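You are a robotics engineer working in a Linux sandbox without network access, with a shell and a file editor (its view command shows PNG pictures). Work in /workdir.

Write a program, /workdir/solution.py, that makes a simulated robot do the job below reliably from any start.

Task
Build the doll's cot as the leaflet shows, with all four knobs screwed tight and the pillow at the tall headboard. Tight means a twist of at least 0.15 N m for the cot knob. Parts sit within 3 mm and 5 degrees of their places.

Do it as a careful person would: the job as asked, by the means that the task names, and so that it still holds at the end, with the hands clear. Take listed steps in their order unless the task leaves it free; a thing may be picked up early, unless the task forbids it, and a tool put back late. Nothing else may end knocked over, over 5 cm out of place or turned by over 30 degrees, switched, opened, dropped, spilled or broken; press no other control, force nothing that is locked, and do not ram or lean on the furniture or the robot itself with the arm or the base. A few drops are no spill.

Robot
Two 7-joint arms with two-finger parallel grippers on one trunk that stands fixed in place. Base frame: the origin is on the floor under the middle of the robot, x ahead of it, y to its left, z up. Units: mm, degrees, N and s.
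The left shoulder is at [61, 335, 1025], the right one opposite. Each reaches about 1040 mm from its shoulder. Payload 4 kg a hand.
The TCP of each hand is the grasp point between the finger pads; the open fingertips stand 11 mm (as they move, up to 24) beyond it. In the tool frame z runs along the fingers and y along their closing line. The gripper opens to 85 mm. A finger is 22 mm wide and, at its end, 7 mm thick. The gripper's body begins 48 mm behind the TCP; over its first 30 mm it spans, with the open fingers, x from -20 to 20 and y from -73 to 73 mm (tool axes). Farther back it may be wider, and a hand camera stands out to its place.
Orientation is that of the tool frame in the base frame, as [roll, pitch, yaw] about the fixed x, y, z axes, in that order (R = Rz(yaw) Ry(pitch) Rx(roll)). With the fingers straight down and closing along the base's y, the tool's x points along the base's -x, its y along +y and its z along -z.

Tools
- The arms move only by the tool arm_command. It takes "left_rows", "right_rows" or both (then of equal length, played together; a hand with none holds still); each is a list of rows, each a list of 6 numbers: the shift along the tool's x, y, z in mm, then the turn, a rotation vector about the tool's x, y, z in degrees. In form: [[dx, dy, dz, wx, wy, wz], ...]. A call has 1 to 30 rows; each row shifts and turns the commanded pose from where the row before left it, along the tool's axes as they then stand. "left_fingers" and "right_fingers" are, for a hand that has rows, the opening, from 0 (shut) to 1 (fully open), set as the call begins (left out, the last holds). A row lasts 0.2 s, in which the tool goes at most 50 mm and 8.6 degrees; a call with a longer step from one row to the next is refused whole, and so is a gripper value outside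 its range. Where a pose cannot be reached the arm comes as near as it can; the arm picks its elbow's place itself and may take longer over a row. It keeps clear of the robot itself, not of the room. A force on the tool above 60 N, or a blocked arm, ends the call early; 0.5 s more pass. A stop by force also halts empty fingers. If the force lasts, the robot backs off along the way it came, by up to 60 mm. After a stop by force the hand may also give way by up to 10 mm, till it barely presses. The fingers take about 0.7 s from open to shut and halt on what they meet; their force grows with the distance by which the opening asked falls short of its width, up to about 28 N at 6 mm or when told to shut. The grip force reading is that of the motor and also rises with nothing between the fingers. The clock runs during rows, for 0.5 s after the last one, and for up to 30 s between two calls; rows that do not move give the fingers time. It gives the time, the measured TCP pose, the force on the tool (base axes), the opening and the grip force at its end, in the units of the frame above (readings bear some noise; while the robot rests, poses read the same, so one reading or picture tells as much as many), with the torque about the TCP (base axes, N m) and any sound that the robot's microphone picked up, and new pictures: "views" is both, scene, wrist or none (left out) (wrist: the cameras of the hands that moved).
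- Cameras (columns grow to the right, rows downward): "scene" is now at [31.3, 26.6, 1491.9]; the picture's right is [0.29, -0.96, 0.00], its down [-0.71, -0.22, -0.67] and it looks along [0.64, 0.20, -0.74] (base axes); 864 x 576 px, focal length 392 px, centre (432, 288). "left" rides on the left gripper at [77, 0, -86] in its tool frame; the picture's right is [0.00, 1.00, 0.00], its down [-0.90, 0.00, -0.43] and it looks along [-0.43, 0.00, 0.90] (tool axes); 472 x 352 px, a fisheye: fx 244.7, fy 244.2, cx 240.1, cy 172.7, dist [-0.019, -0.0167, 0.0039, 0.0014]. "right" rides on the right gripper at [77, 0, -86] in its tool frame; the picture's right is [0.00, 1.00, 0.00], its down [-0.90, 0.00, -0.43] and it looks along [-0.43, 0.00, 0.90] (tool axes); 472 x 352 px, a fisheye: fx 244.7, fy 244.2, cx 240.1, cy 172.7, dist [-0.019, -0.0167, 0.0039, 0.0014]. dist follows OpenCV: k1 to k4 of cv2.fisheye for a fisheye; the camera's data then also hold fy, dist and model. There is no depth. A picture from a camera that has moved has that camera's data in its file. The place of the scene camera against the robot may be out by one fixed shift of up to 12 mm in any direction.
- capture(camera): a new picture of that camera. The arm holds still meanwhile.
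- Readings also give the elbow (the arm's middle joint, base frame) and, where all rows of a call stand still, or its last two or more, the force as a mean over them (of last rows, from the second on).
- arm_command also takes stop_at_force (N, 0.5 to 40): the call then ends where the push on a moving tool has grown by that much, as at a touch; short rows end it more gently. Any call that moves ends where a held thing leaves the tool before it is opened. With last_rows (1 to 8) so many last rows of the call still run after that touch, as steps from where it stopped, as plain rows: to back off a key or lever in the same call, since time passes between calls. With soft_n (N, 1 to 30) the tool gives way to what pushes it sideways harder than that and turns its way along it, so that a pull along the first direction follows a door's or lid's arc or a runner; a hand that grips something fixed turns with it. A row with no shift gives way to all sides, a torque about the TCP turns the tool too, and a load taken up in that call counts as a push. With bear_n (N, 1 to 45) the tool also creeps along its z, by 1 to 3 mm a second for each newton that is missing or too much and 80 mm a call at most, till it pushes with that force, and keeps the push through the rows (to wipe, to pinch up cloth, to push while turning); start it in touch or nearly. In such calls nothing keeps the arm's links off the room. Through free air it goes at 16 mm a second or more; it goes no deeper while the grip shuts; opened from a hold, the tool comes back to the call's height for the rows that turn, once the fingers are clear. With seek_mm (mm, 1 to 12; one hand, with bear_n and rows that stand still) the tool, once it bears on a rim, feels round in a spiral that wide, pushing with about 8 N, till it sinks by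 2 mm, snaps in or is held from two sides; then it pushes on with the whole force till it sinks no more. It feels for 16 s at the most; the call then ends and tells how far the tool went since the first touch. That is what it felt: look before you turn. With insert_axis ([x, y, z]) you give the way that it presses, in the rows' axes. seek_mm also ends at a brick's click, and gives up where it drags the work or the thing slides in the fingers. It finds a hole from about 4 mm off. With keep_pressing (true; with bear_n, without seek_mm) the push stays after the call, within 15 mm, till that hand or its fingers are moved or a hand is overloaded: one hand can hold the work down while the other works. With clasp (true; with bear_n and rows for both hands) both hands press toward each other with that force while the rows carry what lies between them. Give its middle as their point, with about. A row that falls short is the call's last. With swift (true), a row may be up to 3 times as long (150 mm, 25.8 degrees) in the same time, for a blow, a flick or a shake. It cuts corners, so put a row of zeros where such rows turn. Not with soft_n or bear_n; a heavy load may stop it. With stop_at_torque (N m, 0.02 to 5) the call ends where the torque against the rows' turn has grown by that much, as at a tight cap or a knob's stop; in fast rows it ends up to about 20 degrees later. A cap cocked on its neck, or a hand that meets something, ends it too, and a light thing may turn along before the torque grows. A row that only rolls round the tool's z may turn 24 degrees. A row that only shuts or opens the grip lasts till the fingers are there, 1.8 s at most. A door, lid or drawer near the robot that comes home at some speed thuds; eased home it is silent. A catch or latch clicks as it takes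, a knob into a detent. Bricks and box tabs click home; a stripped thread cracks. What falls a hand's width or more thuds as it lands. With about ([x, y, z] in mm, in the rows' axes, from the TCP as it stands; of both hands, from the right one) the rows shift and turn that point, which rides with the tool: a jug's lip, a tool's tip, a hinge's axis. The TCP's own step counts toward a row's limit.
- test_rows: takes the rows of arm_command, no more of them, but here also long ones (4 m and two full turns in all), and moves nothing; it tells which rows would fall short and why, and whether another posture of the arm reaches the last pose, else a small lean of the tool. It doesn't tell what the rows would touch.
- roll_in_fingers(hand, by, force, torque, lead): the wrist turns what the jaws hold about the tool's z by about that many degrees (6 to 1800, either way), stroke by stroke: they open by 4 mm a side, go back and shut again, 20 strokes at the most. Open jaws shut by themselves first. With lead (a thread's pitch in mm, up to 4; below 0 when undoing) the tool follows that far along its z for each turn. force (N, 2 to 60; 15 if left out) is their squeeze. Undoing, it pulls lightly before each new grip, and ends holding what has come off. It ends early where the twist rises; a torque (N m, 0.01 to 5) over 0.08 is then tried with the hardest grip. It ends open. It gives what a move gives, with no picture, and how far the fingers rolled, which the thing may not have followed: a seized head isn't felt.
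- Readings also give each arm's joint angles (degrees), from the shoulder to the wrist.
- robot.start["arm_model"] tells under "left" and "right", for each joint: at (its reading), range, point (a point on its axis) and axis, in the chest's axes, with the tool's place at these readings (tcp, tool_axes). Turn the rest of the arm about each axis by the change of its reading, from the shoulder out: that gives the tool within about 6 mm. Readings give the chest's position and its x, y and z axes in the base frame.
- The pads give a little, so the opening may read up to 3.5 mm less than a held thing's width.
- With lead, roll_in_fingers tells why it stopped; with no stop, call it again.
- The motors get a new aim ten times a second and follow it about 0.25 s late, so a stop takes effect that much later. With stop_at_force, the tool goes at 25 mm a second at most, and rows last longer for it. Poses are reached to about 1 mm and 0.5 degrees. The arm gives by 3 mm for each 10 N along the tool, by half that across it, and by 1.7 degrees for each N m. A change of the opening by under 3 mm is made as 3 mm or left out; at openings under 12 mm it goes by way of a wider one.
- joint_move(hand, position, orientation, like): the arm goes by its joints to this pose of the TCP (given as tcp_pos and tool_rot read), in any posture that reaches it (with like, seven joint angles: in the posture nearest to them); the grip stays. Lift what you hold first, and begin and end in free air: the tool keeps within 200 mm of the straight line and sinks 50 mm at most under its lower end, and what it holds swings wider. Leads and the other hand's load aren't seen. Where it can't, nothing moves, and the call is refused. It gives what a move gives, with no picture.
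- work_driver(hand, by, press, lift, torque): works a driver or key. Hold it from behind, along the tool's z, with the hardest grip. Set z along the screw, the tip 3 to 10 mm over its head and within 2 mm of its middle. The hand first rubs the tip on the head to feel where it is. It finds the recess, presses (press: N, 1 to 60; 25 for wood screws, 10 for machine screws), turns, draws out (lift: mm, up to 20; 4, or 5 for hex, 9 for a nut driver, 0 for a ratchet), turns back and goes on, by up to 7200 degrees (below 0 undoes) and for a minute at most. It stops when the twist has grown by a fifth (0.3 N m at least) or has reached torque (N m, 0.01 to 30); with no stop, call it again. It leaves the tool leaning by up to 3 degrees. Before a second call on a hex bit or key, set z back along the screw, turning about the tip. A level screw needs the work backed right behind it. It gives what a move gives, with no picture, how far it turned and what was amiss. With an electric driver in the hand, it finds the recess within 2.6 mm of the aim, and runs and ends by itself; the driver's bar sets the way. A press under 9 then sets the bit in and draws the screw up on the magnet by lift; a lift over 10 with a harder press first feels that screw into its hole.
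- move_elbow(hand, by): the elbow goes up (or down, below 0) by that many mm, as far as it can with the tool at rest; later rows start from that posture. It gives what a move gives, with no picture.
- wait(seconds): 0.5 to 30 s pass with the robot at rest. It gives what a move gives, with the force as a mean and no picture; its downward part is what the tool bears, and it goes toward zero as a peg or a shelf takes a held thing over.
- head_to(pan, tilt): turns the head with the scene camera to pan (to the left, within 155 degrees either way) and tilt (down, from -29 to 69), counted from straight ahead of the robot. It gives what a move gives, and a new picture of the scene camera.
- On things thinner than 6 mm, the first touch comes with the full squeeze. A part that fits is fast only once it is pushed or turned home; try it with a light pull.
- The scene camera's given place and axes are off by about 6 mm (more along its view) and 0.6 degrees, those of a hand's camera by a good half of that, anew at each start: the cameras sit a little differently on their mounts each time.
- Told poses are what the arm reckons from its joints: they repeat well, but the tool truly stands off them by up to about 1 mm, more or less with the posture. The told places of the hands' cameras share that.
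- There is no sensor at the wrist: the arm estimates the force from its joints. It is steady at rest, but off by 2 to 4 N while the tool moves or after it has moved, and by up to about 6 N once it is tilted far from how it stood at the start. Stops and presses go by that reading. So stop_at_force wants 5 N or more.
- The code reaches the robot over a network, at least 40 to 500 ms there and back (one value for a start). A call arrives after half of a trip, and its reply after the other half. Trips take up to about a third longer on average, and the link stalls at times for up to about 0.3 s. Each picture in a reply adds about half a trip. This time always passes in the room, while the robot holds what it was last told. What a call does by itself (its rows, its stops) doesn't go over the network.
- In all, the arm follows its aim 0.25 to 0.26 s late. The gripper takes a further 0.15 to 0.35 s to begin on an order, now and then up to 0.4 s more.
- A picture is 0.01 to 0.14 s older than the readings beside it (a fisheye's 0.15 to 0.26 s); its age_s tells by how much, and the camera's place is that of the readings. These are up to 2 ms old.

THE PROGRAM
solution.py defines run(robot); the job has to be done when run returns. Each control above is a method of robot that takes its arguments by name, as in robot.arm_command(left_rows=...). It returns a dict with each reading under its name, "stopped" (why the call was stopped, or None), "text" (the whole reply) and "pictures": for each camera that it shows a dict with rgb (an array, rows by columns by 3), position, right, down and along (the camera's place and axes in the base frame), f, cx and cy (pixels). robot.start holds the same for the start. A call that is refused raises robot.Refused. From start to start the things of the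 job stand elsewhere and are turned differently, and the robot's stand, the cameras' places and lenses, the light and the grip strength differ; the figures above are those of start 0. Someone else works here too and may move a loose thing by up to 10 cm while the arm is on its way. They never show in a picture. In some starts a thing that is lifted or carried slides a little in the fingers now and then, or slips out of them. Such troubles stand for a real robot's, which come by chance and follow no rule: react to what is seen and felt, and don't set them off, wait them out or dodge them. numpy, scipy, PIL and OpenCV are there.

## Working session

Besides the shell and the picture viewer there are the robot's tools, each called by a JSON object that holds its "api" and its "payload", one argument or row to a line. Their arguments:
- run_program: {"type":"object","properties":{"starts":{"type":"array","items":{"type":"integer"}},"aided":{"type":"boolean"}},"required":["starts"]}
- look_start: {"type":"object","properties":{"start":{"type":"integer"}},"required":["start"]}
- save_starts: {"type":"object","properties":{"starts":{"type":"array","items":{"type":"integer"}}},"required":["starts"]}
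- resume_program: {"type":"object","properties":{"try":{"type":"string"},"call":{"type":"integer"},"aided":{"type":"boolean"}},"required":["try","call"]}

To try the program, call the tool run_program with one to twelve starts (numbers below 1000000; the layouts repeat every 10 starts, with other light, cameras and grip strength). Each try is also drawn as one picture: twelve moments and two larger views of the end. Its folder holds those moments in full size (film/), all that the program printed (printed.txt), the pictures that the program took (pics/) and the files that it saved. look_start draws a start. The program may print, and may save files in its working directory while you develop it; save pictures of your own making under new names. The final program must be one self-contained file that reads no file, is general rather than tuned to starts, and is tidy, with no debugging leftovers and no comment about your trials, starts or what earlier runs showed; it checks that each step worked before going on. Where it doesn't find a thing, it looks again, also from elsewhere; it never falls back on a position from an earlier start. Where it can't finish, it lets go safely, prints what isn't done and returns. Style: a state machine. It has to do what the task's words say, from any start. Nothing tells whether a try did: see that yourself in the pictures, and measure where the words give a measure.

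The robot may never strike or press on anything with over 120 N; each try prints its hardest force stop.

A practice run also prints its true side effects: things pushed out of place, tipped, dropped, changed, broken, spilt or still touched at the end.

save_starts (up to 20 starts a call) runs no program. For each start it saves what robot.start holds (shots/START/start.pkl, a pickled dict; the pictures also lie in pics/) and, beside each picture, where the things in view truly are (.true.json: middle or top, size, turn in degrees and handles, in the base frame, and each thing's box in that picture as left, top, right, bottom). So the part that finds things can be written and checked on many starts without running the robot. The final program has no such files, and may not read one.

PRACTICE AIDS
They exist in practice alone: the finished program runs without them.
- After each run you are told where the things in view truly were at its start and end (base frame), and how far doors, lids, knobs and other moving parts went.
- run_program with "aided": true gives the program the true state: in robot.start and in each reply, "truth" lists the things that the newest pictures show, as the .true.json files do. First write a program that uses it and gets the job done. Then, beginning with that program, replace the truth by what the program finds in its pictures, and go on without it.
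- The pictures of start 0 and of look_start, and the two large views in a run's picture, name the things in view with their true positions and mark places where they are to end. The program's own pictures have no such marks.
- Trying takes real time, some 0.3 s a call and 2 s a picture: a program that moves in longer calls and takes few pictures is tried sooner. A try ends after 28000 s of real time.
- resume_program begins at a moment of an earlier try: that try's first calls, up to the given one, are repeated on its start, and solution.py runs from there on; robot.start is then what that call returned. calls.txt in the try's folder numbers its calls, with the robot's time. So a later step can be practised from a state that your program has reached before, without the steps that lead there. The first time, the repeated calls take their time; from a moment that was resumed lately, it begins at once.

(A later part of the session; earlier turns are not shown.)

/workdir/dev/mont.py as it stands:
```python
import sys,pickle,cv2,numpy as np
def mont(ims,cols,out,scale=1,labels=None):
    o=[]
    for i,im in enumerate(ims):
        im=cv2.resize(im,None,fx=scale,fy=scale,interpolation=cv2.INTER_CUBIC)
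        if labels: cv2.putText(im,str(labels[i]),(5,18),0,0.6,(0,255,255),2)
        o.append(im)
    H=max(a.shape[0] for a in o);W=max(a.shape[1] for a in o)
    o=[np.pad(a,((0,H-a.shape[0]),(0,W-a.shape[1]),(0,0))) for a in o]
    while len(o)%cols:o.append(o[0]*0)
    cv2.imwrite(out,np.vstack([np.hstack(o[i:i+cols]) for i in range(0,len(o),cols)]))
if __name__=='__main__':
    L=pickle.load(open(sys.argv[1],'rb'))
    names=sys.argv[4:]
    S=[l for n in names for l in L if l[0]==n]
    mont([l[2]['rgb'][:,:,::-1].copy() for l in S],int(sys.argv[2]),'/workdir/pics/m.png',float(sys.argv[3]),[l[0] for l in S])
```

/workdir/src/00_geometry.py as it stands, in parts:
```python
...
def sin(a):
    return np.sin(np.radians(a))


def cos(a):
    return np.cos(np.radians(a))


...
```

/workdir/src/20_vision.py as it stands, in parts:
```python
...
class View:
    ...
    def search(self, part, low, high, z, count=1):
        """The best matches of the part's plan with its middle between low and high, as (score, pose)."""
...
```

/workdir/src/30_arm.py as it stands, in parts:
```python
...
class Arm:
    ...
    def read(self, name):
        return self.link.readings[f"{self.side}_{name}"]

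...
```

```bash
cd /workdir; for r in runs/040_*; do echo $r; grep -n "board in hand\|board slid\|## high\|## press\|== set_board\|== fetch_spindle" $r/trace.txt | awk '/fetch_spindle/{exit} {print}' | cut -d'#' -f3 | awk '/set_board/{printf "\n"; next} {printf "%s |", $0}' | sed -E 's/ +/ /g; s/(head|foot)board in hand/\1/g' | head -3 | cut -c1-400; echo; done
```

```text
runs/040_start40
 foot [ 0. -0.24 0.1 -0.12 0. 0. ] 0.77 | foot [0.83 0.98 0. 0. 0. 0.19] 0.9 |
 footboard slid 1.0 | foot [-1.4 0. -0. 0. 0. -0. ] 0.94 | high [ 0.2 -0.3 -0.1] [-1.8, 2.1, 1.8] | press 22 [-0.02 0.58 -1.3 ] [-3.4, -0.2, 3.9] | press 22 [ 0.61 0.65 -0.12] [-2.9, 3.1, 3.0] | head [ 0. -0.19 -1.08 -0.05 -0. -0. ] 0.88 | head [-0.45 -0.09 0. -0. 0. -0.29] 0.81 |
 headboard slid 0.2 | head [-0.39 -0. -0.99 0. 0.18 -0.06] 0.92 | high [ 0.3 0.1 -0.2] [-0.7, -0.2, 0.5] | press 22 [-0.06 2.99 -0.7 ] [-0.5, -0.6, 0.8] |

runs/040_start45
 foot [-0. 0.36 -1.39 -0.13 -0. 0. ] 0.93 | foot [ 0.53 0.13 0. -0. -0. 0.26] 0.91 |
 footboard slid -0.3 | foot [ 1.5 -0. 0. -0. 0. 0. ] 0.88 | high [ 1.1 0.2 -0. ] [-0.8, -1.4, 0.9] | press 22 [ 0.05 0.31 -0.55] [-0.8, -0.3, 0.8] | press 22 [1.18 0. 0.01] [1.2, -1.4, 1.2] | head [ 0. 0.43 -1.33 0.14 0. 0. ] 0.91 | head [-0.63 0.35 0. 0. -0. -0.27] 0.72 |
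 headboard slid -0.3 | head [ 1.31 0. 0.31 -0. -0.44 0.44] 0.83 | high [-0.6 -0.1 -0.2] [-0.9, 0.7, 0.1] | press 22 [ 0.1 1.02 -1.57] [-1.1, 1.7, 0.0] |

runs/040_start46
 foot [-0. 0.99 -0.02 -0.74 0. -0. ] 0.68 | foot [-1.52 -1.29 0. -0. 0. -0.49] 0.89 |
 footboard slid 0.2 | foot [ 1.16 -0. 0. -0. 0. -0. ] 0.94 | high [0.4 0.1 0.1] [0.5, 0.5, 0.9] | press 22 [ 1.36 -0.36 0.87] [1.2, -0.5, -0.1] | press 22 [ 0.62 -0.05 0.47] [-0.1, 0.1, 0.7] | head [-0. 0.2 -0.9 0.2 -0. -0. ] 0.94 | head [-0.47 0.75 0. -0. 0. -0.22] 0.78 |
 headboard slid 0.0 | head [ 0.89 -0. -0.33 -0. -0.08 0.1 ] 0.93 | high [ 0.1 -0.3 0.3] [2.1, -0.9, 2.3] | press 22 [-0.09 1.11 -1.11] [0.7, 0.4, 3.0] |

runs/040_start47
 foot [ 0. 0.72 -1.29 -0.18 -0. -0. ] 0.89 | foot [-0.4 -0.1 -0. 0. 0. -0.19] 0.87 |
 footboard slid 0.3 | foot [-0.02 0. 0. 0. 0. -0. ] 1.0 | high [ 0.7 -0.5 -0.5] [2.2, 1.0, -0.2] | press 22 [-0.4 0.37 -1.11] [1.1, 0.1, 1.9] | press 22 [0.77 0.06 0. ] [2.2, 1.4, 1.6] | head [ 0. 0.01 -1.02 0.09 -0. -0. ] 0.89 | head [ 0.08 -1.82 0. -0. 0. -0.06] 0.79 |
 headboard slid -1.4 | head [0.32 0. 0.35 0. 0.03 0.36] 0.84 | high [-0.4 -0.2 0. ] [0.6, 0.7, -1.1] | press 22 [ 0.05 3.21 -1.37] [-1.8, 0.3, 0.4] |

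runs/040_start48
 foot [-0. 0.91 -0.7 -0.24 0. 0. ] 0.94 | foot [-1.02 0.71 -0. 0. -0. -0.45] 0.91 |
 footboard slid -0.3 | foot [ 0.37 -0. -0. 0. 0. 0. ] 0.94 | high [ 0.4 0.5 -0. ] [-1.5, -1.5, 1.9] | press 22 [ 3.81 -0.43 0.29] [-2.1, -1.2, 0.0] | press 22 [0.16 0.22 0.09] [-0.4, -1.3, 0.0] | head [ 0. 0.25 -0.94 0.02 -0. 0. ] 0.88 | head [-0.55 -0.21 -0. -0. 0. -0.6 ] 0.77 |
 headboard slid 0.7 | head [ 1.04 -0. -1.23 0. -0.41 0.45] 0.88 | high [-0.6 0.5 11.6] [0.1, -0.1, 1.2] | head [-0.96 0.47 0. -0. 0. -0.43] 0.75 |

runs/040_start49
 foot [-0. -0.25 -0.87 -2.03 0. -0. ] 0.92 | foot [ 0.65 -0.62 0. -0. -0. 0.21] 0.85 |
 footboard slid -1.3 | foot [ 0.09 0. 0. -0. -0. 0. ] 0.62 | high [ 0.1 -0.6 -0. ] [-1.1, 0.9, 1.7] | press 22 [ 0.12 0.15 -1.64] [-0.5, -0.5, 3.7] | press 22 [ 0.89 -0.25 -0.92] [-1.7, 1.2, 0.8] | head [ 0. 0.44 -2.01 -0.09 -0. 0. ] 0.98 | head [ 0.6 -0.63 0. 0. -0. -0.05] 0.71 |
 headboard slid -0.4 | head [ 0.04 -0. 0.72 0. 0.57 -0.4 ] 0.75 | high [-0. 0.2 0.1] [0.2, -0.1, 2.1] | press 22 [-0.56 0.68 -0.79] [1.0, 1.5, 0.1] |

runs/040_start50
 foot [-0. 0.22 -0.59 -0.18 -0. 0. ] 0.79 | foot [ 0.34 -1.76 -0. -0. -0. -0.27] 0.91 |
 footboard slid 0.1 | foot [ 0.19 0. -0. -0. 0. 0. ] 0.94 | high [1.2 0.3 0. ] [-0.7, 0.7, 1.6] | press 22 [ 0.5 0.69 -1.16] [-2.6, -1.3, 4.6] | press 22 [1.35 0.39 0.52] [0.6, -0.7, 3.5] | head [ 0. 0.34 -0.97 0.05 -0. -0. ] 0.88 | head [ 0.05 -0.49 -0. -0. 0. -0.31] 0.78 |
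 headboard slid 0.4 | head [ 0.53 -0. -0.54 -0. -0.19 0.24] 0.88 | high [-0.1 -0.6 -0.1] [-0.5, 0.9, 0.3] | press 22 [ 0.25 1.8 -0.86] [0.1, 0.2, 2.5] |

runs/040_start51
 foot [-0. 0.63 -0.93 -0.59 0. -0. ] 0.84 | foot [ 0.5 0.2 0. -0. 0. -0.15] 0.89 |
 footboard slid 0.5 | foot [ 0.12 -0. -0. -0. -0. -0. ] 0.94 | high [ 0. 0.3 -0.2] [0.2, 0.8, 2.5] | press 22 [ 0.68 0.42 -0.82] [-0.1, 0.7, 3.6] | press 22 [ 1.32 -0.17 -0.2 ] [0.9, 2.1, 4.4] | head [-0. 0.22 -0.96 0.02 0. 0. ] 0.9 | head [ 0.42 -0.23 0. -0. -0. -0.05] 0.72 |
 headboard slid 0.5 | head [-0.14 -0. -1.68 0. -0.09 0.09] 0.9 | high [ 0.5 0.1 -0.1] [-0.6, -1.8, 1.6] | press 22 [-0.88 3.06 -1.18] [-1.7, -1.6, 0.5] |

runs/040_start52
 foot [-0. -0.24 -0.39 -0.38 0. 0. ] 0.85 | foot [ 0.84 -0.42 0. 0. 0. 0.18] 0.88 |
 footboard slid 4.6 | foot [-0.3 0. 0. 0. -0. 0. ] 1.0 | high [ 0. -0.5 -0.1] [-0.3, 0.2, -1.3] | press 22 [-0.88 -0.01 -0.79] [1.4, -0.2, 4.3] | press 22 [ 0.37 0.74 -0.17] [1.2, 2.1, 1.7] | head [ 0. 0.14 -1.07 0.04 -0. -0. ] 0.89 | head [-0.21 -0.24 0. 0. -0. -0.3 ] 0.82 |
 headboard slid 0.4 | head [ 0.1 -0. -0.39 0. -0. 0.07] 0.92 | high [ 0.4 -0.1 0. ] [0.1, 0.4, -0.9] | press 22 [-0.18 3.99 -0.75] [0.6, 0.4, 0.6] |

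runs/040_start53
 foot [ 0. 0.18 -1.16 -0.08 0. 0. ] 0.94 | foot [ 0.37 0.38 0. -0. -0. 0.08] 0.9 |
 footboard slid -0.3 | foot [-0.57 0. 0. -0. -0. -0. ] 0.94 | high [ 0.4 -0.2 -0.1] [0.5, -0.9, 0.9] | press 22 [ 0.63 -0.18 -0.02] [0.2, -1.9, -0.2] | press 22 [ 0.78 1.08 -0.22] [-0.5, -0.7, 1.4] | head [-0. -0.07 -0.81 -0.04 0. -0. ] 0.94 | head [-0.57 -0.63 0. 0. -0. -0.2 ] 0.79 |
 headboard slid -0.1 | head [ 0.91 0. -0.09 0. -0.1 0.28] 0.85 | high [-0.1 0.2 0. ] [-1.6, -0.7, -0.5] | press 22 [ 0.93 3.52 -1.09] [-0.9, -2.2, -0.4] |

runs/040_start54
 foot [ 0. 0.21 -0.57 -0.28 0. 0. ] 0.92 | foot [ 0.3 -1.06 0. -0. 0. -0.16] 0.91 |
 footboard slid 0.6 | foot [-0.01 0. 0. -0. -0. 0. ] 1.0 | high [-0.2 -0. -0.3] [-1.4, 1.9, -1.5] | press 22 [ 0.35 0.96 -0.85] [-1.7, 1.8, -0.1] | press 22 [ 0.23 -0.25 -0.14] [0.6, 0.3, -0.9] | head [ 0. -0.12 -1.1 0.38 0. 0. ] 0.92 | head [-0.08 -0.05 0. 0. -0. -0.25] 0.75 |
 headboard slid 0.2 | head [-0.71 -0. -0.32 0. 0.25 -0.01] 0.8 | high [ 0.3 -0.1 0.1] [-0.3, -2.2, -1.5] | press 22 [-0.18 3.4 -1.02] [0.4, 0.1, 0.3] |

runs/040_start56
 foot [ 0. 0.56 -0.7 -0.02 -0. -0. ] 0.91 | foot [-0.23 -0.26 0. -0. 0. -0.25] 0.88 |
 footboard slid 0.7 | foot [ 0.25 -0. -0. -0. -0. 0. ] 0.94 | high [0.5 0.1 0.1] [1.0, 0.2, 2.0] | press 22 [2.58 0.19 0.24] [1.2, -1.2, -2.0] | press 22 [0.81 0.6 0.34] [0.1, -1.2, 0.9] | head [-0. 0.05 -0.49 0.11 -0. -0. ] 0.91 | head [-1.16 -0.69 0. -0. 0. -0.55] 0.74 |
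 headboard slid 1.2 | head [ 0.81 0. -0.96 0. -0.1 0.23] 0.92 | high [ 0.1 -0.4 0. ] [-2.4, -1.8, 0.6] | press 22 [-0.65 3.55 -0.94] [-1.3, -1.3, 1.2] |
```

```bash
cd /workdir; cat dev/v.py | head -40; cat > dev/t49.py <<'E'
import re,glob,numpy as np,sys
np.set_printoptions(precision=2,suppress=True,linewidth=200)
def R(a): a=np.radians(a); return np.array([[np.cos(a),-np.sin(a)],[np.sin(a),np.cos(a)]])
rows=[]
for r in sorted(glob.glob('/workdir/runs/040_*')+glob.glob('/workdir/runs/036_*')+glob.glob('/workdir/runs/035_*')):
    L=open(r+'/trace.txt').read().split('\n')
    for i,l in enumerate(L):
        if 'fit headboard' in l and 'fit cot' in L[i-1] and 'truth' in L[i-2] and ' l view<hover<plug' in L[i-3]:
            t={m[0]:np.array([float(x) for x in m[1:]]) for m in re.findall(r'(\w+)\((-?\d+),(-?\d+),(-?\d+)\)@(-?[\d.]+)/',L[i-2])}
            def P(l):
                m=re.search(r'at \[(.*?)\] yaw (\S+) d \[(.*?)\]',l); return np.array(m[1].split(),float),float(m[2]),np.array(m[3].split(),float)
            c,cy,cd=P(L[i-1]); h,hy,hd=P(l)
            if 'head' not in t or 'base' not in t: continue
            e=(h[:2]-c[:2])-(t['head'][:2]-t['base'][:2])
            ey=((hy-cy+90+45)%90-45)-((t['head'][3]-t['base'][3]+45)%90-45)
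            high=next(x for x in L[i:] if '## high' in x)
            print(r[-11:],'err',e,'yaw %.1f'%ey,'corr',hd[[0,2,4,5]],'cot d',cd[[0,1,5]],high[9:30])
            rows.append([*e,ey,*hd[[0,2]],*cd[[0,1]]])
rows=np.array(rows); print(rows.mean(0),rows.std(0))
E
python dev/t49.py
```

```text
import pickle,glob,sys,json
import numpy as np
np.set_printoptions(precision=2,suppress=True,linewidth=170)
for f in sorted(glob.glob('/workdir/src/*.py')): exec(compile(open(f).read(),f,'exec'))
sys.path.insert(0,'/workdir/dev')
from mont import mont
def overlay(view,items,S=2):
    im=cv2.resize(np.ascontiguousarray(view.rgb[:,:,::-1]),None,fx=S,fy=S,interpolation=cv2.INTER_CUBIC)
    for part,T in items:
        p,w,o=part.outline(place(inv(T),view.eye))
        for pts,c in ((p,(0,0,255)),(part.holes,(0,255,255))):
            if len(pts):
                for u in view.project(place(T,pts)):
                    x,y=np.int32(np.round((u+.5)*S-.5))
                    if 0<=x<im.shape[1] and 0<=y<im.shape[0]: cv2.circle(im,(int(x),int(y)),1,c,-1)
    return im
def classes(view):
    m=view.masks; im=np.full(view.rgb.shape,90,np.uint8)
    for k,c in dict(table=(0,140,0),white=(255,255,255),blue=(255,150,100),pink=(180,80,255),yellow=(0,255,255),brown=(20,70,140)).items(): im[m[k]]=c
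    im[~m['clear']]//=4
    return im
def rundir(run):
    return (glob.glob(f'/workdir/runs/{run}') or glob.glob(f'/workdir/runs/{run}*'))[0]
def load(run):
    f=open(rundir(run)+'/log.pkl','rb'); o={}
    while True:
        try: e=pickle.load(f)
        except EOFError: return o
        o[e[0]]=e
class U(pickle.Unpickler):
    def persistent_load(self,k): return globals()[k]
def state(run,call=10**9):
    f=open(rundir(run)+'/states.pkl','rb'); best=None
    while True:
        try: n,d=U(f).load()
        except EOFError: return best
        if n<=call or best is None: best=d
def tool(e,side=None):
    side=side or e[2]
    return frame(e[4][side+'_tcp_pos'],Rotation.from_euler('xyz',e[4][side+'_tool_rot'],degrees=True).as_matrix())
nan nan/workdir/dev/t49.py:19: RuntimeWarning: Mean of empty slice.
  rows=np.array(rows); print(rows.mean(0),rows.std(0))
numpy/_core/_methods.py:144: RuntimeWarning: invalid value encountered in scalar divide
  ret = ret.dtype.type(ret / rcount)
numpy/_core/_methods.py:222: RuntimeWarning: Degrees of freedom <= 0 for slice
  ret = _var(a, axis=axis, dtype=dtype, out=out, ddof=ddof,
numpy/_core/_methods.py:180: RuntimeWarning: invalid value encountered in divide
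  arrmean = um.true_divide(arrmean, div, out=arrmean,
numpy/_core/_methods.py:214: RuntimeWarning: invalid value encountered in scalar divide
  ret = ret.dtype.type(ret / rcount)
```

```bash
cd /workdir; sed -i "s/and ' l view<hover<plug' in L\[i-3\]/and ' l arm_c view<hover<plug' in L[i-3]/" dev/t49.py; python dev/t49.py
```

```text
035_start30 err [ 0.58 -0.89] yaw -0.2 corr [ 0.42 -0.82 -0.29 -0.  ] cot d [-0.52  0.16 -0.08]  [ 0.1  0.3 -0.2] [-1
035_start31 err [-0.96 -1.01] yaw 0.3 corr [-0.1 -0.7  0.1 -0. ] cot d [-0.59 -0.28 -0.11]  [0.2 0.3 0.4] [-0.4,
035_start32 err [-0.17 -0.05] yaw -0.7 corr [0.6  0.45 0.15 0.  ] cot d [ 1.09 -0.07 -0.05]  [0.3 0.1 0.3] [1.3, 
035_start33 err [ 0.29 -0.56] yaw 1.1 corr [ 0.36 -1.58  0.2  -0.  ] cot d [-0.9  -0.3  -0.04]  [-0.8 -0.   0.3] [-0
035_start34 err [ 0.41 -0.15] yaw -0.2 corr [ 0.56  0.23 -0.12 -0.  ] cot d [0.61 0.2  0.09]  [0.1 0.4 0.1] [1.6, 
035_start35 err [ 1.19 -0.31] yaw 0.5 corr [0.22 0.1  0.69 0.  ] cot d [0.71 0.37 0.15]  [ 0.9  0.4 11.3] [-0
035_start35 err [ 0.42 -0.21] yaw 0.0 corr [ 0.3  -0.56 -0.64 -0.  ] cot d [0.29 0.2  0.1 ]  [-0.3  0.5  0. ] [-0
035_start36 err [-0.38 -0.65] yaw -0.2 corr [ 0.37 -0.8  -0.46  0.  ] cot d [-1.   -0.53 -0.18]  [-0.   0.1 -0.1] [-2
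035_start37 err [-0.09 -0.85] yaw 0.1 corr [ 0.6  -0.78  0.06 -0.  ] cot d [ 0.13  0.77 -0.11]  [ 0.2 -0.2  9.6] [-1
035_start37 err [-0.03 -0.76] yaw -0.1 corr [-0.29  0.03 -0.23  0.  ] cot d [-0.18  0.47 -0.05]  [ 0.4  0.  -0.1] [-2
035_start39 err [ 0.92 -0.67] yaw -0.2 corr [-0.13 -0.39  0.1  -0.  ] cot d [0.08 0.14 0.05]  [-0.   0.3  0.1] [-4
036_start41 err [-0.27  0.01] yaw 0.2 corr [0.85 0.18 0.27 0.  ] cot d [ 0.26 -1.01 -0.17]  [-0.   0.2  0.1] [-0
036_start42 err [0.5  0.51] yaw 0.7 corr [0.41 0.37 0.54 0.  ] cot d [ 0.34  0.12 -0.06]  [ 0.4 -0.1 -0.1] [-2
036_start43 err [-0.31 -0.64] yaw 0.3 corr [ 0.25 -0.15  0.2  -0.  ] cot d [ 0.4   0.82 -0.12]  [0.5 0.2 0.2] [-0.3,
036_start44 err [ 0.33 -1.19] yaw 0.1 corr [ 0.75 -0.22  0.21 -0.  ] cot d [0.44 0.09 0.08]  [ 0.4 -0.1  0.1] [-0
036_start45 err [-0.39 -0.43] yaw -0.6 corr [ 1.09 -0.08  0.24  0.  ] cot d [ 0.57 -0.38 -0.19]  [ 1.4 -0.2  9.9] [-0
036_start45 err [-0.58 -1.7 ] yaw 1.6 corr [ 0.98 -1.24  0.88  0.  ] cot d [ 0.68 -0.6  -0.08]  [ 2.5 -0.5  7.1] [1.
036_start45 err [-1.6  -2.99] yaw 1.9 corr [ 0.52 -0.61  0.89  0.  ] cot d [ 0.78 -0.71 -0.18]  [-0.3  1.  12.1] [-0
036_start45 err [-0.57 -3.45] yaw 1.8 corr [-0.84 -0.44 -0.19  0.  ] cot d [ 0.49 -0.39 -0.13]  [ 1.2 -0.6  6.8] [-0
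036_start45 err [-0.85 -3.32] yaw 2.4 corr [ 0.71 -0.21  0.59 -0.  ] cot d [ 0.72 -0.5  -0.06]  [ 2.2 -0.6  6.8] [0.
036_start45 err [-1.15 -3.38] yaw 2.6 corr [ 0.3   0.02 -0.48 -0.  ] cot d [ 0.65 -0.31 -0.05]  [ 2.1 -0.   4.8] [-1
036_start46 err [ 0.29 -0.81] yaw -0.2 corr [ 0.11 -0.35 -0.1   0.  ] cot d [-0.72 -0.4   0.11]  [-0.2  0.5  0.1] [-0
036_start48 err [-0.55 -1.5 ] yaw 0.4 corr [ 0.59 -1.32 -0.04  0.  ] cot d [-2.91 -0.12 -0.27]  [-0.  -0.4  0.1] [0.
036_start49 err [ 0.59 -0.91] yaw 0.3 corr [ 0.37  0.36  0.27 -0.  ] cot d [-0.15  0.2   0.16]  [0.3 0.1 0.2] [0.0, 
036_start55 err [ 0.73 -1.03] yaw -0.1 corr [-0.03 -0.36 -0.12 -0.  ] cot d [ 0.    0.69 -0.02]  [0.5 0.  0.1] [-0.4,
036_start58 err [-0.2  -1.39] yaw -0.2 corr [ 0.37 -0.35 -0.22  0.  ] cot d [ 0.45 -0.29  0.07]  [-0.  -0.4  0.1] [0.
040_start40 err [ 0.55 -0.49] yaw -0.1 corr [-0.39 -0.99  0.18 -0.06] cot d [-0.56  0.81  0.13]  [ 0.3  0.1 -0.2] [-0
040_start45 err [0.11 0.01] yaw -0.3 corr [ 1.31  0.31 -0.44  0.44] cot d [ 0.35 -0.19 -0.1 ]  [-0.6 -0.1 -0.2] [-0
040_start46 err [-0.16 -1.22] yaw 0.1 corr [ 0.89 -0.33 -0.08  0.1 ] cot d [-0.83 -0.3   0.04]  [ 0.1 -0.3  0.3] [2.
040_start47 err [-0.09 -0.64] yaw 0.3 corr [0.32 0.35 0.03 0.36] cot d [ 0.85  1.01 -0.17]  [-0.4 -0.2  0. ] [0.
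040_start48 err [-0.59 -0.83] yaw -0.4 corr [ 1.04 -1.23 -0.41  0.45] cot d [ 0.05 -0.44 -0.14]  [-0.6  0.5 11.6] [0.
040_start48 err [-0.83 -0.24] yaw -1.1 corr [ 0.62 -0.08 -0.12  0.01] cot d [-0.23 -0.16 -0.14]  [-0.   0.6 11.8] [0.
040_start48 err [-0.69 -0.88] yaw -0.9 corr [ 0.77 -0.35  0.1   0.13] cot d [-0.46 -0.12 -0.13]  [ 0.   0.5 11.6] [-0
040_start48 err [-0.84 -1.04] yaw -0.8 corr [0.45 0.43 0.02 0.09] cot d [-0.64 -0.59 -0.2 ]  [ 4.8 -0.2  7.7] [0.
040_start48 err [-0.1  -1.23] yaw 0.5 corr [ 0.71 -0.15  0.16  0.13] cot d [-0.78 -0.18 -0.15]  [ 0.   0.2 10.7] [1.
040_start48 err [-1.29 -1.69] yaw -0.1 corr [ 0.56 -0.19 -0.14  0.44] cot d [-0.24 -0.29 -0.2 ]  [ 0.1  0.4 11.7] [-1
040_start48 err [-0.43 -2.18] yaw 0.0 corr [ 1.3  -0.07 -0.04  0.3 ] cot d [-0.63 -0.15 -0.15]  [ 0.2  0.2 11.4] [-0
040_start48 err [ 0.18 -1.85] yaw 0.1 corr [1.05 0.58 0.05 0.32] cot d [ 0.96 -0.4  -0.14]  [ 0.3 -0.3  0.2] [-0
040_start49 err [ 0.21 -0.56] yaw -0.3 corr [ 0.04  0.72  0.57 -0.4 ] cot d [0.83 0.26 0.13]  [-0.   0.2  0.1] [0.
040_start50 err [-0.21 -0.89] yaw 0.0 corr [ 0.53 -0.54 -0.19  0.24] cot d [-0.17  1.06  0.03]  [-0.1 -0.6 -0.1] [-0
040_start51 err [-0.45 -0.84] yaw -0.1 corr [-0.14 -1.68 -0.09  0.09] cot d [-1.26  0.21  0.01]  [ 0.5  0.1 -0.1] [-0
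040_start52 err [-0.81 -0.94] yaw -0.1 corr [ 0.1  -0.39 -0.    0.07] cot d [-0.36  0.58  0.02]  [ 0.4 -0.1  0. ] [0.
040_start53 err [-0.11  0.12] yaw -1.1 corr [ 0.91 -0.09 -0.1   0.28] cot d [ 0.65  1.78 -0.04]  [-0.1  0.2  0. ] [-1
040_start54 err [-0.23 -0.62] yaw 0.1 corr [-0.71 -0.32  0.25 -0.01] cot d [-0.05  0.28  0.08]  [ 0.3 -0.1  0.1] [-0
040_start56 err [0.22 0.04] yaw -0.0 corr [ 0.81 -0.96 -0.1   0.23] cot d [-2.73  0.86 -0.1 ]  [ 0.1 -0.4  0. ] [-2
[-0.16 -0.98  0.17  0.43 -0.32 -0.08  0.05] [0.59 0.9  0.8  0.47 0.56 0.84 0.55]
```

```bash
cd /workdir; for r in runs/040_*; do echo $r; awk '/== set_knob/{printf "\n"} /== set_knob/,/== screw|TROUBLE/' $r/trace.txt | grep "^$\|##" | grep -v "==" | cut -d'#' -f3 | awk '/^$/{printf "\n"; next} {printf "%s |", $0}' | sed -E 's/ +/ /g; s/knob in hand/h/g; s/ -?0\. -?0\. -?0\. -?0\. -?0\. ?\]/]/; s/TROUBLE set_knob the knob/FAIL/' | cut -c1-120; echo; done | grep -v '^$'
```

```text
runs/040_start40
 knob slid -0.1 | h [0.] 0.0 | high [0.8 0.2 0.3] [-0.3, 1.7, 0.7] |
 knob slid 0.0 | h [ 0.28] 1.0 | high [ 0.6 -0.1 0.4] [-1.5, 4.2, 0.7] |
 knob slid 0.3 | h [-0.42] 0.67 | high [0.3 0.2 0. ] [-0.9, 3.1, 0.3] |
 knob slid -0.3 | h [1.18] 1.0 | high [ 0.4 -0.4 0.2] [-1.0, 2.7, 2.2] |
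runs/040_start45
 knob slid 0.2 | h [0.] 0.0 | high [0.2 0.2 0.1] [-1.9, 1.5, 1.2] |
 knob slid -0.9 | h [0.12] 0.92 | high [ 0.6 -0.2 0.1] [-0.6, 1.3, 0.0] |
 knob slid -0.0 | h [0.] 0.0 | high [-0.1 -0.2 0.4] [0.6, -0.2, 0.0] |
 knob slid -0.0 | h [0.51] 0.93 | high [ 0.8 -0.3 1.8] [-0.1, 0.2, -0.7] | FAIL does not go into its place |
 knob slid -0.0 | h [0.15] 1.0 | high [ 0.9 -0.4 0.3] [-1.6, -0.2, -0.4] |
runs/040_start46
 knob slid 0.0 | h [0.] 0.0 | high [-0.5 0.2 0.4] [1.6, 0.2, 1.2] |
 knob slid 0.1 | h [-0.17] 0.75 | high [0.3 0.2 1.8] [1.4, -0.2, 1.0] | FAIL does not go into its place |
 knob slid 0.2 | h [-0.17] 0.75 | high [ 0.2 0.1 -0.1] [0.5, 0.8, 2.7] |
 knob slid 0.1 | h [-0.25] 0.71 | high [-0.3 -0.4 0.2] [-0.1, -0.1, 3.5] |
 knob slid 0.1 | h [0.42] 0.92 | high [-0. -0.3 0.2] [0.3, -0.9, 2.6] |
runs/040_start47
 knob slid -0.1 | h [0.] 0.0 | high [ 0.5 -0.3 0.4] [2.5, 0.2, 0.0] |
 knob slid -0.0 | h [0.81] 0.92 | high [ 0.7 -0. 0.1] [3.2, -0.5, 0.6] |
 knob slid -0.2 | h [0.] 0.0 | high [-0.6 -0.2 0.1] [2.6, 0.5, 0.9] |
 knob slid 0.1 | h [ 0.38] 1.0 | high [ 0.2 -0.3 0.3] [3.7, 0.3, 1.9] |
runs/040_start48
 knob slid -0.1 | h [0.] 0.0 | high [-0.7 -0.2 0.3] [-1.2, -1.9, -1.1] |
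 knob slid -0.1 | h [ 0.37] 0.83 | high [0.5 0.1 0.3] [-2.4, -2.4, -0.4] |
 knob slid -0.1 | h [ 0.1] 0.92 | high [-0.1 -0. 0.3] [-2.4, -1.3, 0.1] |
 knob slid 0.1 | h [-0.38] 0.92 | high [-0. -0.5 0.3] [-3.1, -0.4, -0.2] |
runs/040_start49
 knob slid 0.3 | h [0.] 0.0 | high [0.9 0. 0.1] [-0.2, 1.0, 2.0] |
 knob slid -0.4 | h [0.65] 0.83 | high [0.1 0.2 1.7] [0.6, 1.7, -0.9] | FAIL does not go into its place |
 knob slid 0.3 | h [ 0.08] 0.92 | high [ 0.9 0. -0.1] [1.0, -0.2, 0.6] |
 knob slid 0.1 | h [0.] 0.0 | high [ 0. -0.7 0.1] [-1.2, -0.6, 2.2] |
 knob slid -0.2 | h [ 1.16] 0.85 | TROUBLE set_knob the cot has moved |
 TROUBLE set_knob the cot does not stay where it was seen |
 TROUBLE set_knob the cot does not stay where it was seen |
 TROUBLE set_knob the cot does not stay where it was seen |
 TROUBLE set_knob the cot does not stay where it was seen |
 TROUBLE set_knob the cot does not stay where it was seen |
 knob slid -0.4 | h [-0.36] 0.85 | TROUBLE set_knob the cot has moved |
 knob slid -0.0 | h [-0.08] 0.92 | TROUBLE set_knob the cot has moved |
runs/040_start50
 knob slid 0.4 | h [0.] 0.0 | high [-0.3 -0.1 0.1] [-2.4, -1.5, 2.4] |
 knob slid 0.2 | h [ 0.04] 0.92 | high [ 0.4 -0.1 0.2] [-0.5, -0.3, 2.3] |
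 knob slid 0.0 | h [ 0.01] 0.85 | high [-0.4 0.2 0.2] [0.7, -1.5, 1.5] |
 knob slid -0.2 | h [0.06] 0.92 | high [0.7 0. 1.7] [-0.4, -2.3, 2.4] | FAIL does not go into its place |
 knob slid -0.2 | h [0.2] 0.86 | high [ 0.6 -0.4 0.6] [-1.7, -1.9, 3.8] |
runs/040_start51
 knob slid -0.1 | h [0.] 0.0 | high [0.3 0.3 0.2] [-0.5, 2.3, 1.4] |
 knob slid 0.0 | h [ 0.79] 0.92 | high [ 0.3 -0. 0.4] [0.1, 0.2, 0.0] |
 knob slid -0.1 | h [0.] 0.0 | high [-0.3 -0. 0.2] [1.4, 0.3, 2.3] |
 knob slid -0.4 | h [0.79] 0.93 | high [ 0.4 -0.3 0.5] [-0.9, 0.4, 1.8] |
runs/040_start52
 knob slid 0.1 | h [0.] 0.0 | high [0.1 0.1 0.2] [-0.7, -0.6, 1.5] |
 knob slid 0.2 | h [0.97] 1.0 | high [0.4 0.1 0.4] [3.9, 0.3, 2.3] |
 knob slid -0.2 | h [0.] 0.0 | high [-0.1 -0.2 -0.2] [1.9, 0.7, -1.9] |
 knob slid 0.0 | h [0.54] 1.0 | high [ 0.1 -0.9 0.3] [0.5, -2.0, 1.5] |
runs/040_start53
 knob slid -0.0 | h [0.] 0.0 | high [0.3 0.4 0.2] [-0.3, 1.4, 0.7] |
 knob slid -0.1 | h [ 1.03] 0.92 | high [ 1.2 -0.8 0.3] [-0.2, -0.2, -1.4] |
 knob slid -0.3 | h [0.24] 0.0 | high [ 0.3 -0.5 0.7] [-0.1, -0.5, -0.2] |
 knob slid 0.1 | h [0.66] 0.92 | TROUBLE set_knob the cot has moved |
 knob slid -0.2 | h [0.26] 0.92 | high [ 0.5 -0.5 0.3] [2.3, -0.7, -0.6] |
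runs/040_start54
 knob slid -0.2 | h [0.] 0.0 | high [ 0.8 -0.3 0.4] [0.4, 1.4, 0.0] |
 knob slid -0.2 | h [ 0.2] 0.83 | high [ 0. 0. -0.1] [-0.8, 1.1, -1.5] |
 knob slid -0.1 | h [0.] 0.0 | high [-0.2 -0.3 0.4] [-1.4, 1.8, 0.3] |
 TROUBLE set_knob the cot does not stay where it was seen |
 knob slid -0.1 | h [0.14] 0.92 | TROUBLE set_knob the cot has moved |
 knob slid -0.0 | h [-0.09] 0.85 | TROUBLE set_knob the cot has moved |
 knob slid -0.0 | h [ 0.01] 0.92 | TROUBLE set_knob the cot has moved |
 knob slid -0.0 | h [0.01] 0.92 | high [ 0.9 -0.6 0. ] [-1.2, -0.4, -0.5] |
runs/040_start56
 knob slid 0.1 | h [0.] 0.0 | high [0. 0.4 0. ] [1.1, -0.6, -0.9] |
 knob slid -0.0 | h [-0.06] 0.83 | high [-0.1 -0.1 1.6] [-0.3, -0.3, 0.2] | FAIL does not go into its place |
 knob slid -0.1 | h [0.18] 0.92 | high [ 0.1 0.1 -0. ] [0.2, 0.7, -0.5] |
 knob slid 0.0 | h [0.08] 0.67 | high [ 0.2 -0.1 0.3] [-0.1, -1.1, -0.9] |
 knob slid -0.2 | h [0.48] 0.83 | high [ 0.5 -0.1 0.4] [-1.1, -0.2, -0.3] |
```

```bash
cd /workdir; for r in runs/040_*; do echo $r; awk '/== set_rail/{printf "\n"} /== set_rail/,/== fetch|TROUBLE/' $r/trace.txt | grep "^$\|##" | grep -v "==" | cut -d'#' -f3 | sed -E 's/\] \[.*//' | awk '/^$/{printf "\n"; next} {printf "%s |", $0}' | sed -E 's/ +/ /g; s/rail in hand/h/g; s/high //g; s/TROUBLE set_rail the rail/FAIL/' | cut -c1-330; echo; done | grep -v '^$'
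```

```text
runs/040_start40
 rail slid -0.4 | h [-0.47 -0.09 -0. -0. -0. -0.01] 0.88 | [ 0.5 0.3 15.3 | [-0.2 -0. 0.1 |
 rail slid -0.5 | h [-0.32 0. 0. -0. 0. 0. ] 0.78 | [-0.3 0.4 15.6 | [0.4 0.7 0.6 |
runs/040_start45
 rail slid -0.6 | h [-0.65 -0.12 0. -0. 0. -0.04] 0.82 | [ 0. 0.3 15.3 | [-0.1 0.7 0.4 |
 rail slid 2.0 | h [-0.55 -0.1 0. -0. 0. -0.16] 0.76 | [ 0.2 0.3 15.1 | [ 0. -0. 0.3 |
runs/040_start46
 rail slid -0.5 | h [-0.12 -0.05 -0. 0. 0. -0.35] 0.77 | [ 0.4 -0.1 18.7 | [0.2 0.2 8.5 | [ 1.4 -0.5 8.3 | [-1. 1.3 7.9 | [-0.1 -1. 8.1 | [1. 0.9 7.8 | [-1.1 -0.1 8.2 | [ 0.2 -1.2 7.8 | [0.1 1. 0.3 |
 rail slid -0.6 | h [ 0.66 -0.01 0. -0. 0. -0.12] 0.87 | [ 0. -0.2 0.4 |
runs/040_start47
 rail slid -0.5 | h [-0.53 -0.04 0. -0. -0. -0.12] 0.85 | [ 0.1 0. 15.8 | [-0.3 0.2 0.6 |
 rail slid -0.6 | h [-0.56 0.01 0. 0. -0. -0.33] 0.83 | [-0.1 -0.4 0.3 |
runs/040_start48
 rail slid -0.5 | h [-0.3 -0.11 0. -0. -0. -0.36] 0.88 | [ 0.9 -0.3 23.1 | [ 0.4 0.4 15.6 | [-0. 0.6 0.5 |
 rail slid -0.4 | h [-0.52 -0.02 0. -0. 0. -0.37] 0.86 | [-0.5 0.1 15.4 | [0.2 0.3 0.4 |
runs/040_start49
 rail slid -0.7 | h [ 1. 0.12 -0. -0. 0. -0.15] 0.84 | [-0.5 0.1 23.2 | [-0.3 -0.2 19.5 | [-0.5 -0. 13.8 | [-0.7 -0.4 10.7 | [-0.4 -0.6 9.6 | [0.9 1.6 7.8 | [-2. -1.4 9.9 | [ 0.4 -0.8 10.8 | [ 0.7 -0.8 8.3 | [-0.8 -1.4 8.7 | [ 1.9 -0.2 8.2 | [-1.9 1.9 -0.3 |
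 rail slid 1.3 | h [ 0.39 0.02 0. -0. -0. -0.26] 0.81 | [ 0.4 -0.2 22.9 | [ 0.4 -0.1 15.5 | [ 0.6 -0.5 8.7 | [-1.8 1.1 9. | [ 0.1 -1.6 8.9 | [0.9 1.5 0.1 |
runs/040_start50
 rail slid -0.6 | h [-0.21 -0.09 0. 0. 0. -0.11] 0.86 | [ 0. -0.2 15.6 | [-0.3 -0.1 0.5 |
 rail slid -0.4 | h [-0.53 -0.13 0. -0. 0. 0.13] 0.77 | [0.5 0.5 0.4 |
runs/040_start51
 rail slid -0.4 | h [-0.53 -0.11 0. -0. 0. -0.16] 0.84 | [ 0.2 -0. 23.2 | [ 0. -0.2 18.9 | [-0.6 -0.3 7.1 | [-1.2 1.8 -0. |
 rail slid -0.8 | h [-1.18 -0.02 0. -0. -0. -0.24] 0.79 | [-0.4 -0.2 23.2 | [ 0.3 0.2 15.5 | [ 0.2 -0.4 5.9 | [-1.5 1.4 8. | [ 0.2 -1.7 11.3 | [-0.2 -2.7 8.7 | [-2.4 1. 9.7 | [ 1.5 -1.9 11. | [ 1.3 -2.1 8.5 | [-1. -1.3 8.5 | [1.5 0.7 4.5 | [-0.9 1. 6.9 | [-0.3 -1.8 10.4 | FAIL does not go into its place |
 rail slid -0.9 | h [ 0.41 0.02 0. -0. 0. -0.04] 0.79 | [-0.2 -0.1 19. | [0. 0.1 7.8 | [ 0.9 -0.3 7.9 | [-0.1 1.4 7.7 | [ 0.4 -1.9 9.5 | [0.7 1.5 7.8 | [-1.6 -0.4 9.7 | [ 0.5 -1.3 11. | [ 0.6 -1.2 8.3 | [-0.7 -1. 8.1 | [ 0.8 -0. 4.6 | [-0.5 0.8 5.1 | [ 0.1 -1.4 8.5 | FAIL does not go into its place |
 rail slid -1.4 | h [-0.13 0.02 0. 0. -0. -0.04] 0.8 | [-0.2 0.2 11.7 | [0. 0.3 9.8 | [ 1. -0.1 7.7 | [0. 0.8 7.8 | [-0.3 -1.8 7.7 | [1.1 1.2 7.9 | [-1.5 -0.3 9.4 | [ 0.9 -1.3 7.6 | [0. 2.2 7.8 | [-1. -0.6 9. | [ 1.2 -0.8 7.6 | [-0.6 1.1 9.2 | [-0.5 -2.2 7.3 | FAIL does not go into its place |
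 rail slid -1.2 | h [-0.03 0.02 0. 0. 0. -0.01] 0.82 | [ 0.3 -0. 23.1 | [ 0.2 0.8 15.8 | [ 0.7 0.1 11.6 | [0.4 0.2 8.9 | [-0.3 -1.9 8.8 | [1.4 1.1 8.8 | [-1.9 -0.2 8.6 | [ 1. -1.5 8.7 | [ 0.1 2.6 -0. |
runs/040_start52
 rail slid -0.6 | h [-0.82 -0.11 0. 0. -0. 0.13] 0.81 | [-0.1 0.5 15.7 | [0.1 0.1 0.7 |
 rail slid -0.5 | h [-0.87 0. -0. 0. -0. -0.07] 0.83 | [-0.3 -0.3 23.2 | [-0. 0.1 15.7 | [0.2 0.1 9. | [-1.6 1. 8.6 | [-0.1 -2.3 9. | [0.9 1.5 0.7 |
runs/040_start53
 rail slid -0.5 | h [ 0.09 -0.09 0. 0. -0. 0.11] 0.85 | [ 0.6 0. 15.5 | [0.2 0. 0.4 |
 rail slid -0.6 | h [-0.34 -0.03 0. 0. -0. -0.21] 0.84 | [-0.2 -0.1 15.6 | [-0. 0. 0.5 |
runs/040_start54
 rail slid -0.4 | h [-0.49 -0.05 0. 0. -0. 0.23] 0.86 | [ 0.4 -0.4 15.4 | [ 0.2 -0.1 8.2 | [ 1.5 -0.3 8.3 | [-0.9 1.4 7.4 | [ 0.2 -1.7 10. | [0.8 1.1 7.7 | [-1.2 -0.3 8.5 | [ 1.4 -1.2 10.1 | [-0.2 1.7 0.3 |
 rail slid -0.5 | h [-0.51 -0.02 0. -0. -0. 0.13] 0.69 | [-0.2 0.2 15.4 | [ 0.4 -0.6 0.4 |
runs/040_start56
 rail slid -0.5 | h [ 0.08 -0.07 0. 0. 0. 0.1 ] 0.82 | [-0.1 -0.3 7.6 | [ 0.1 -0.3 -0. |
 rail slid -0.4 | h [-0.12 -0.04 0. 0. -0. -0.1 ] 0.72 | [ 0.4 -0.2 22.1 | [ 0.2 -0.8 9.8 | [1.3 0.3 7.6 | [-0.7 1.3 -0.2 |
```

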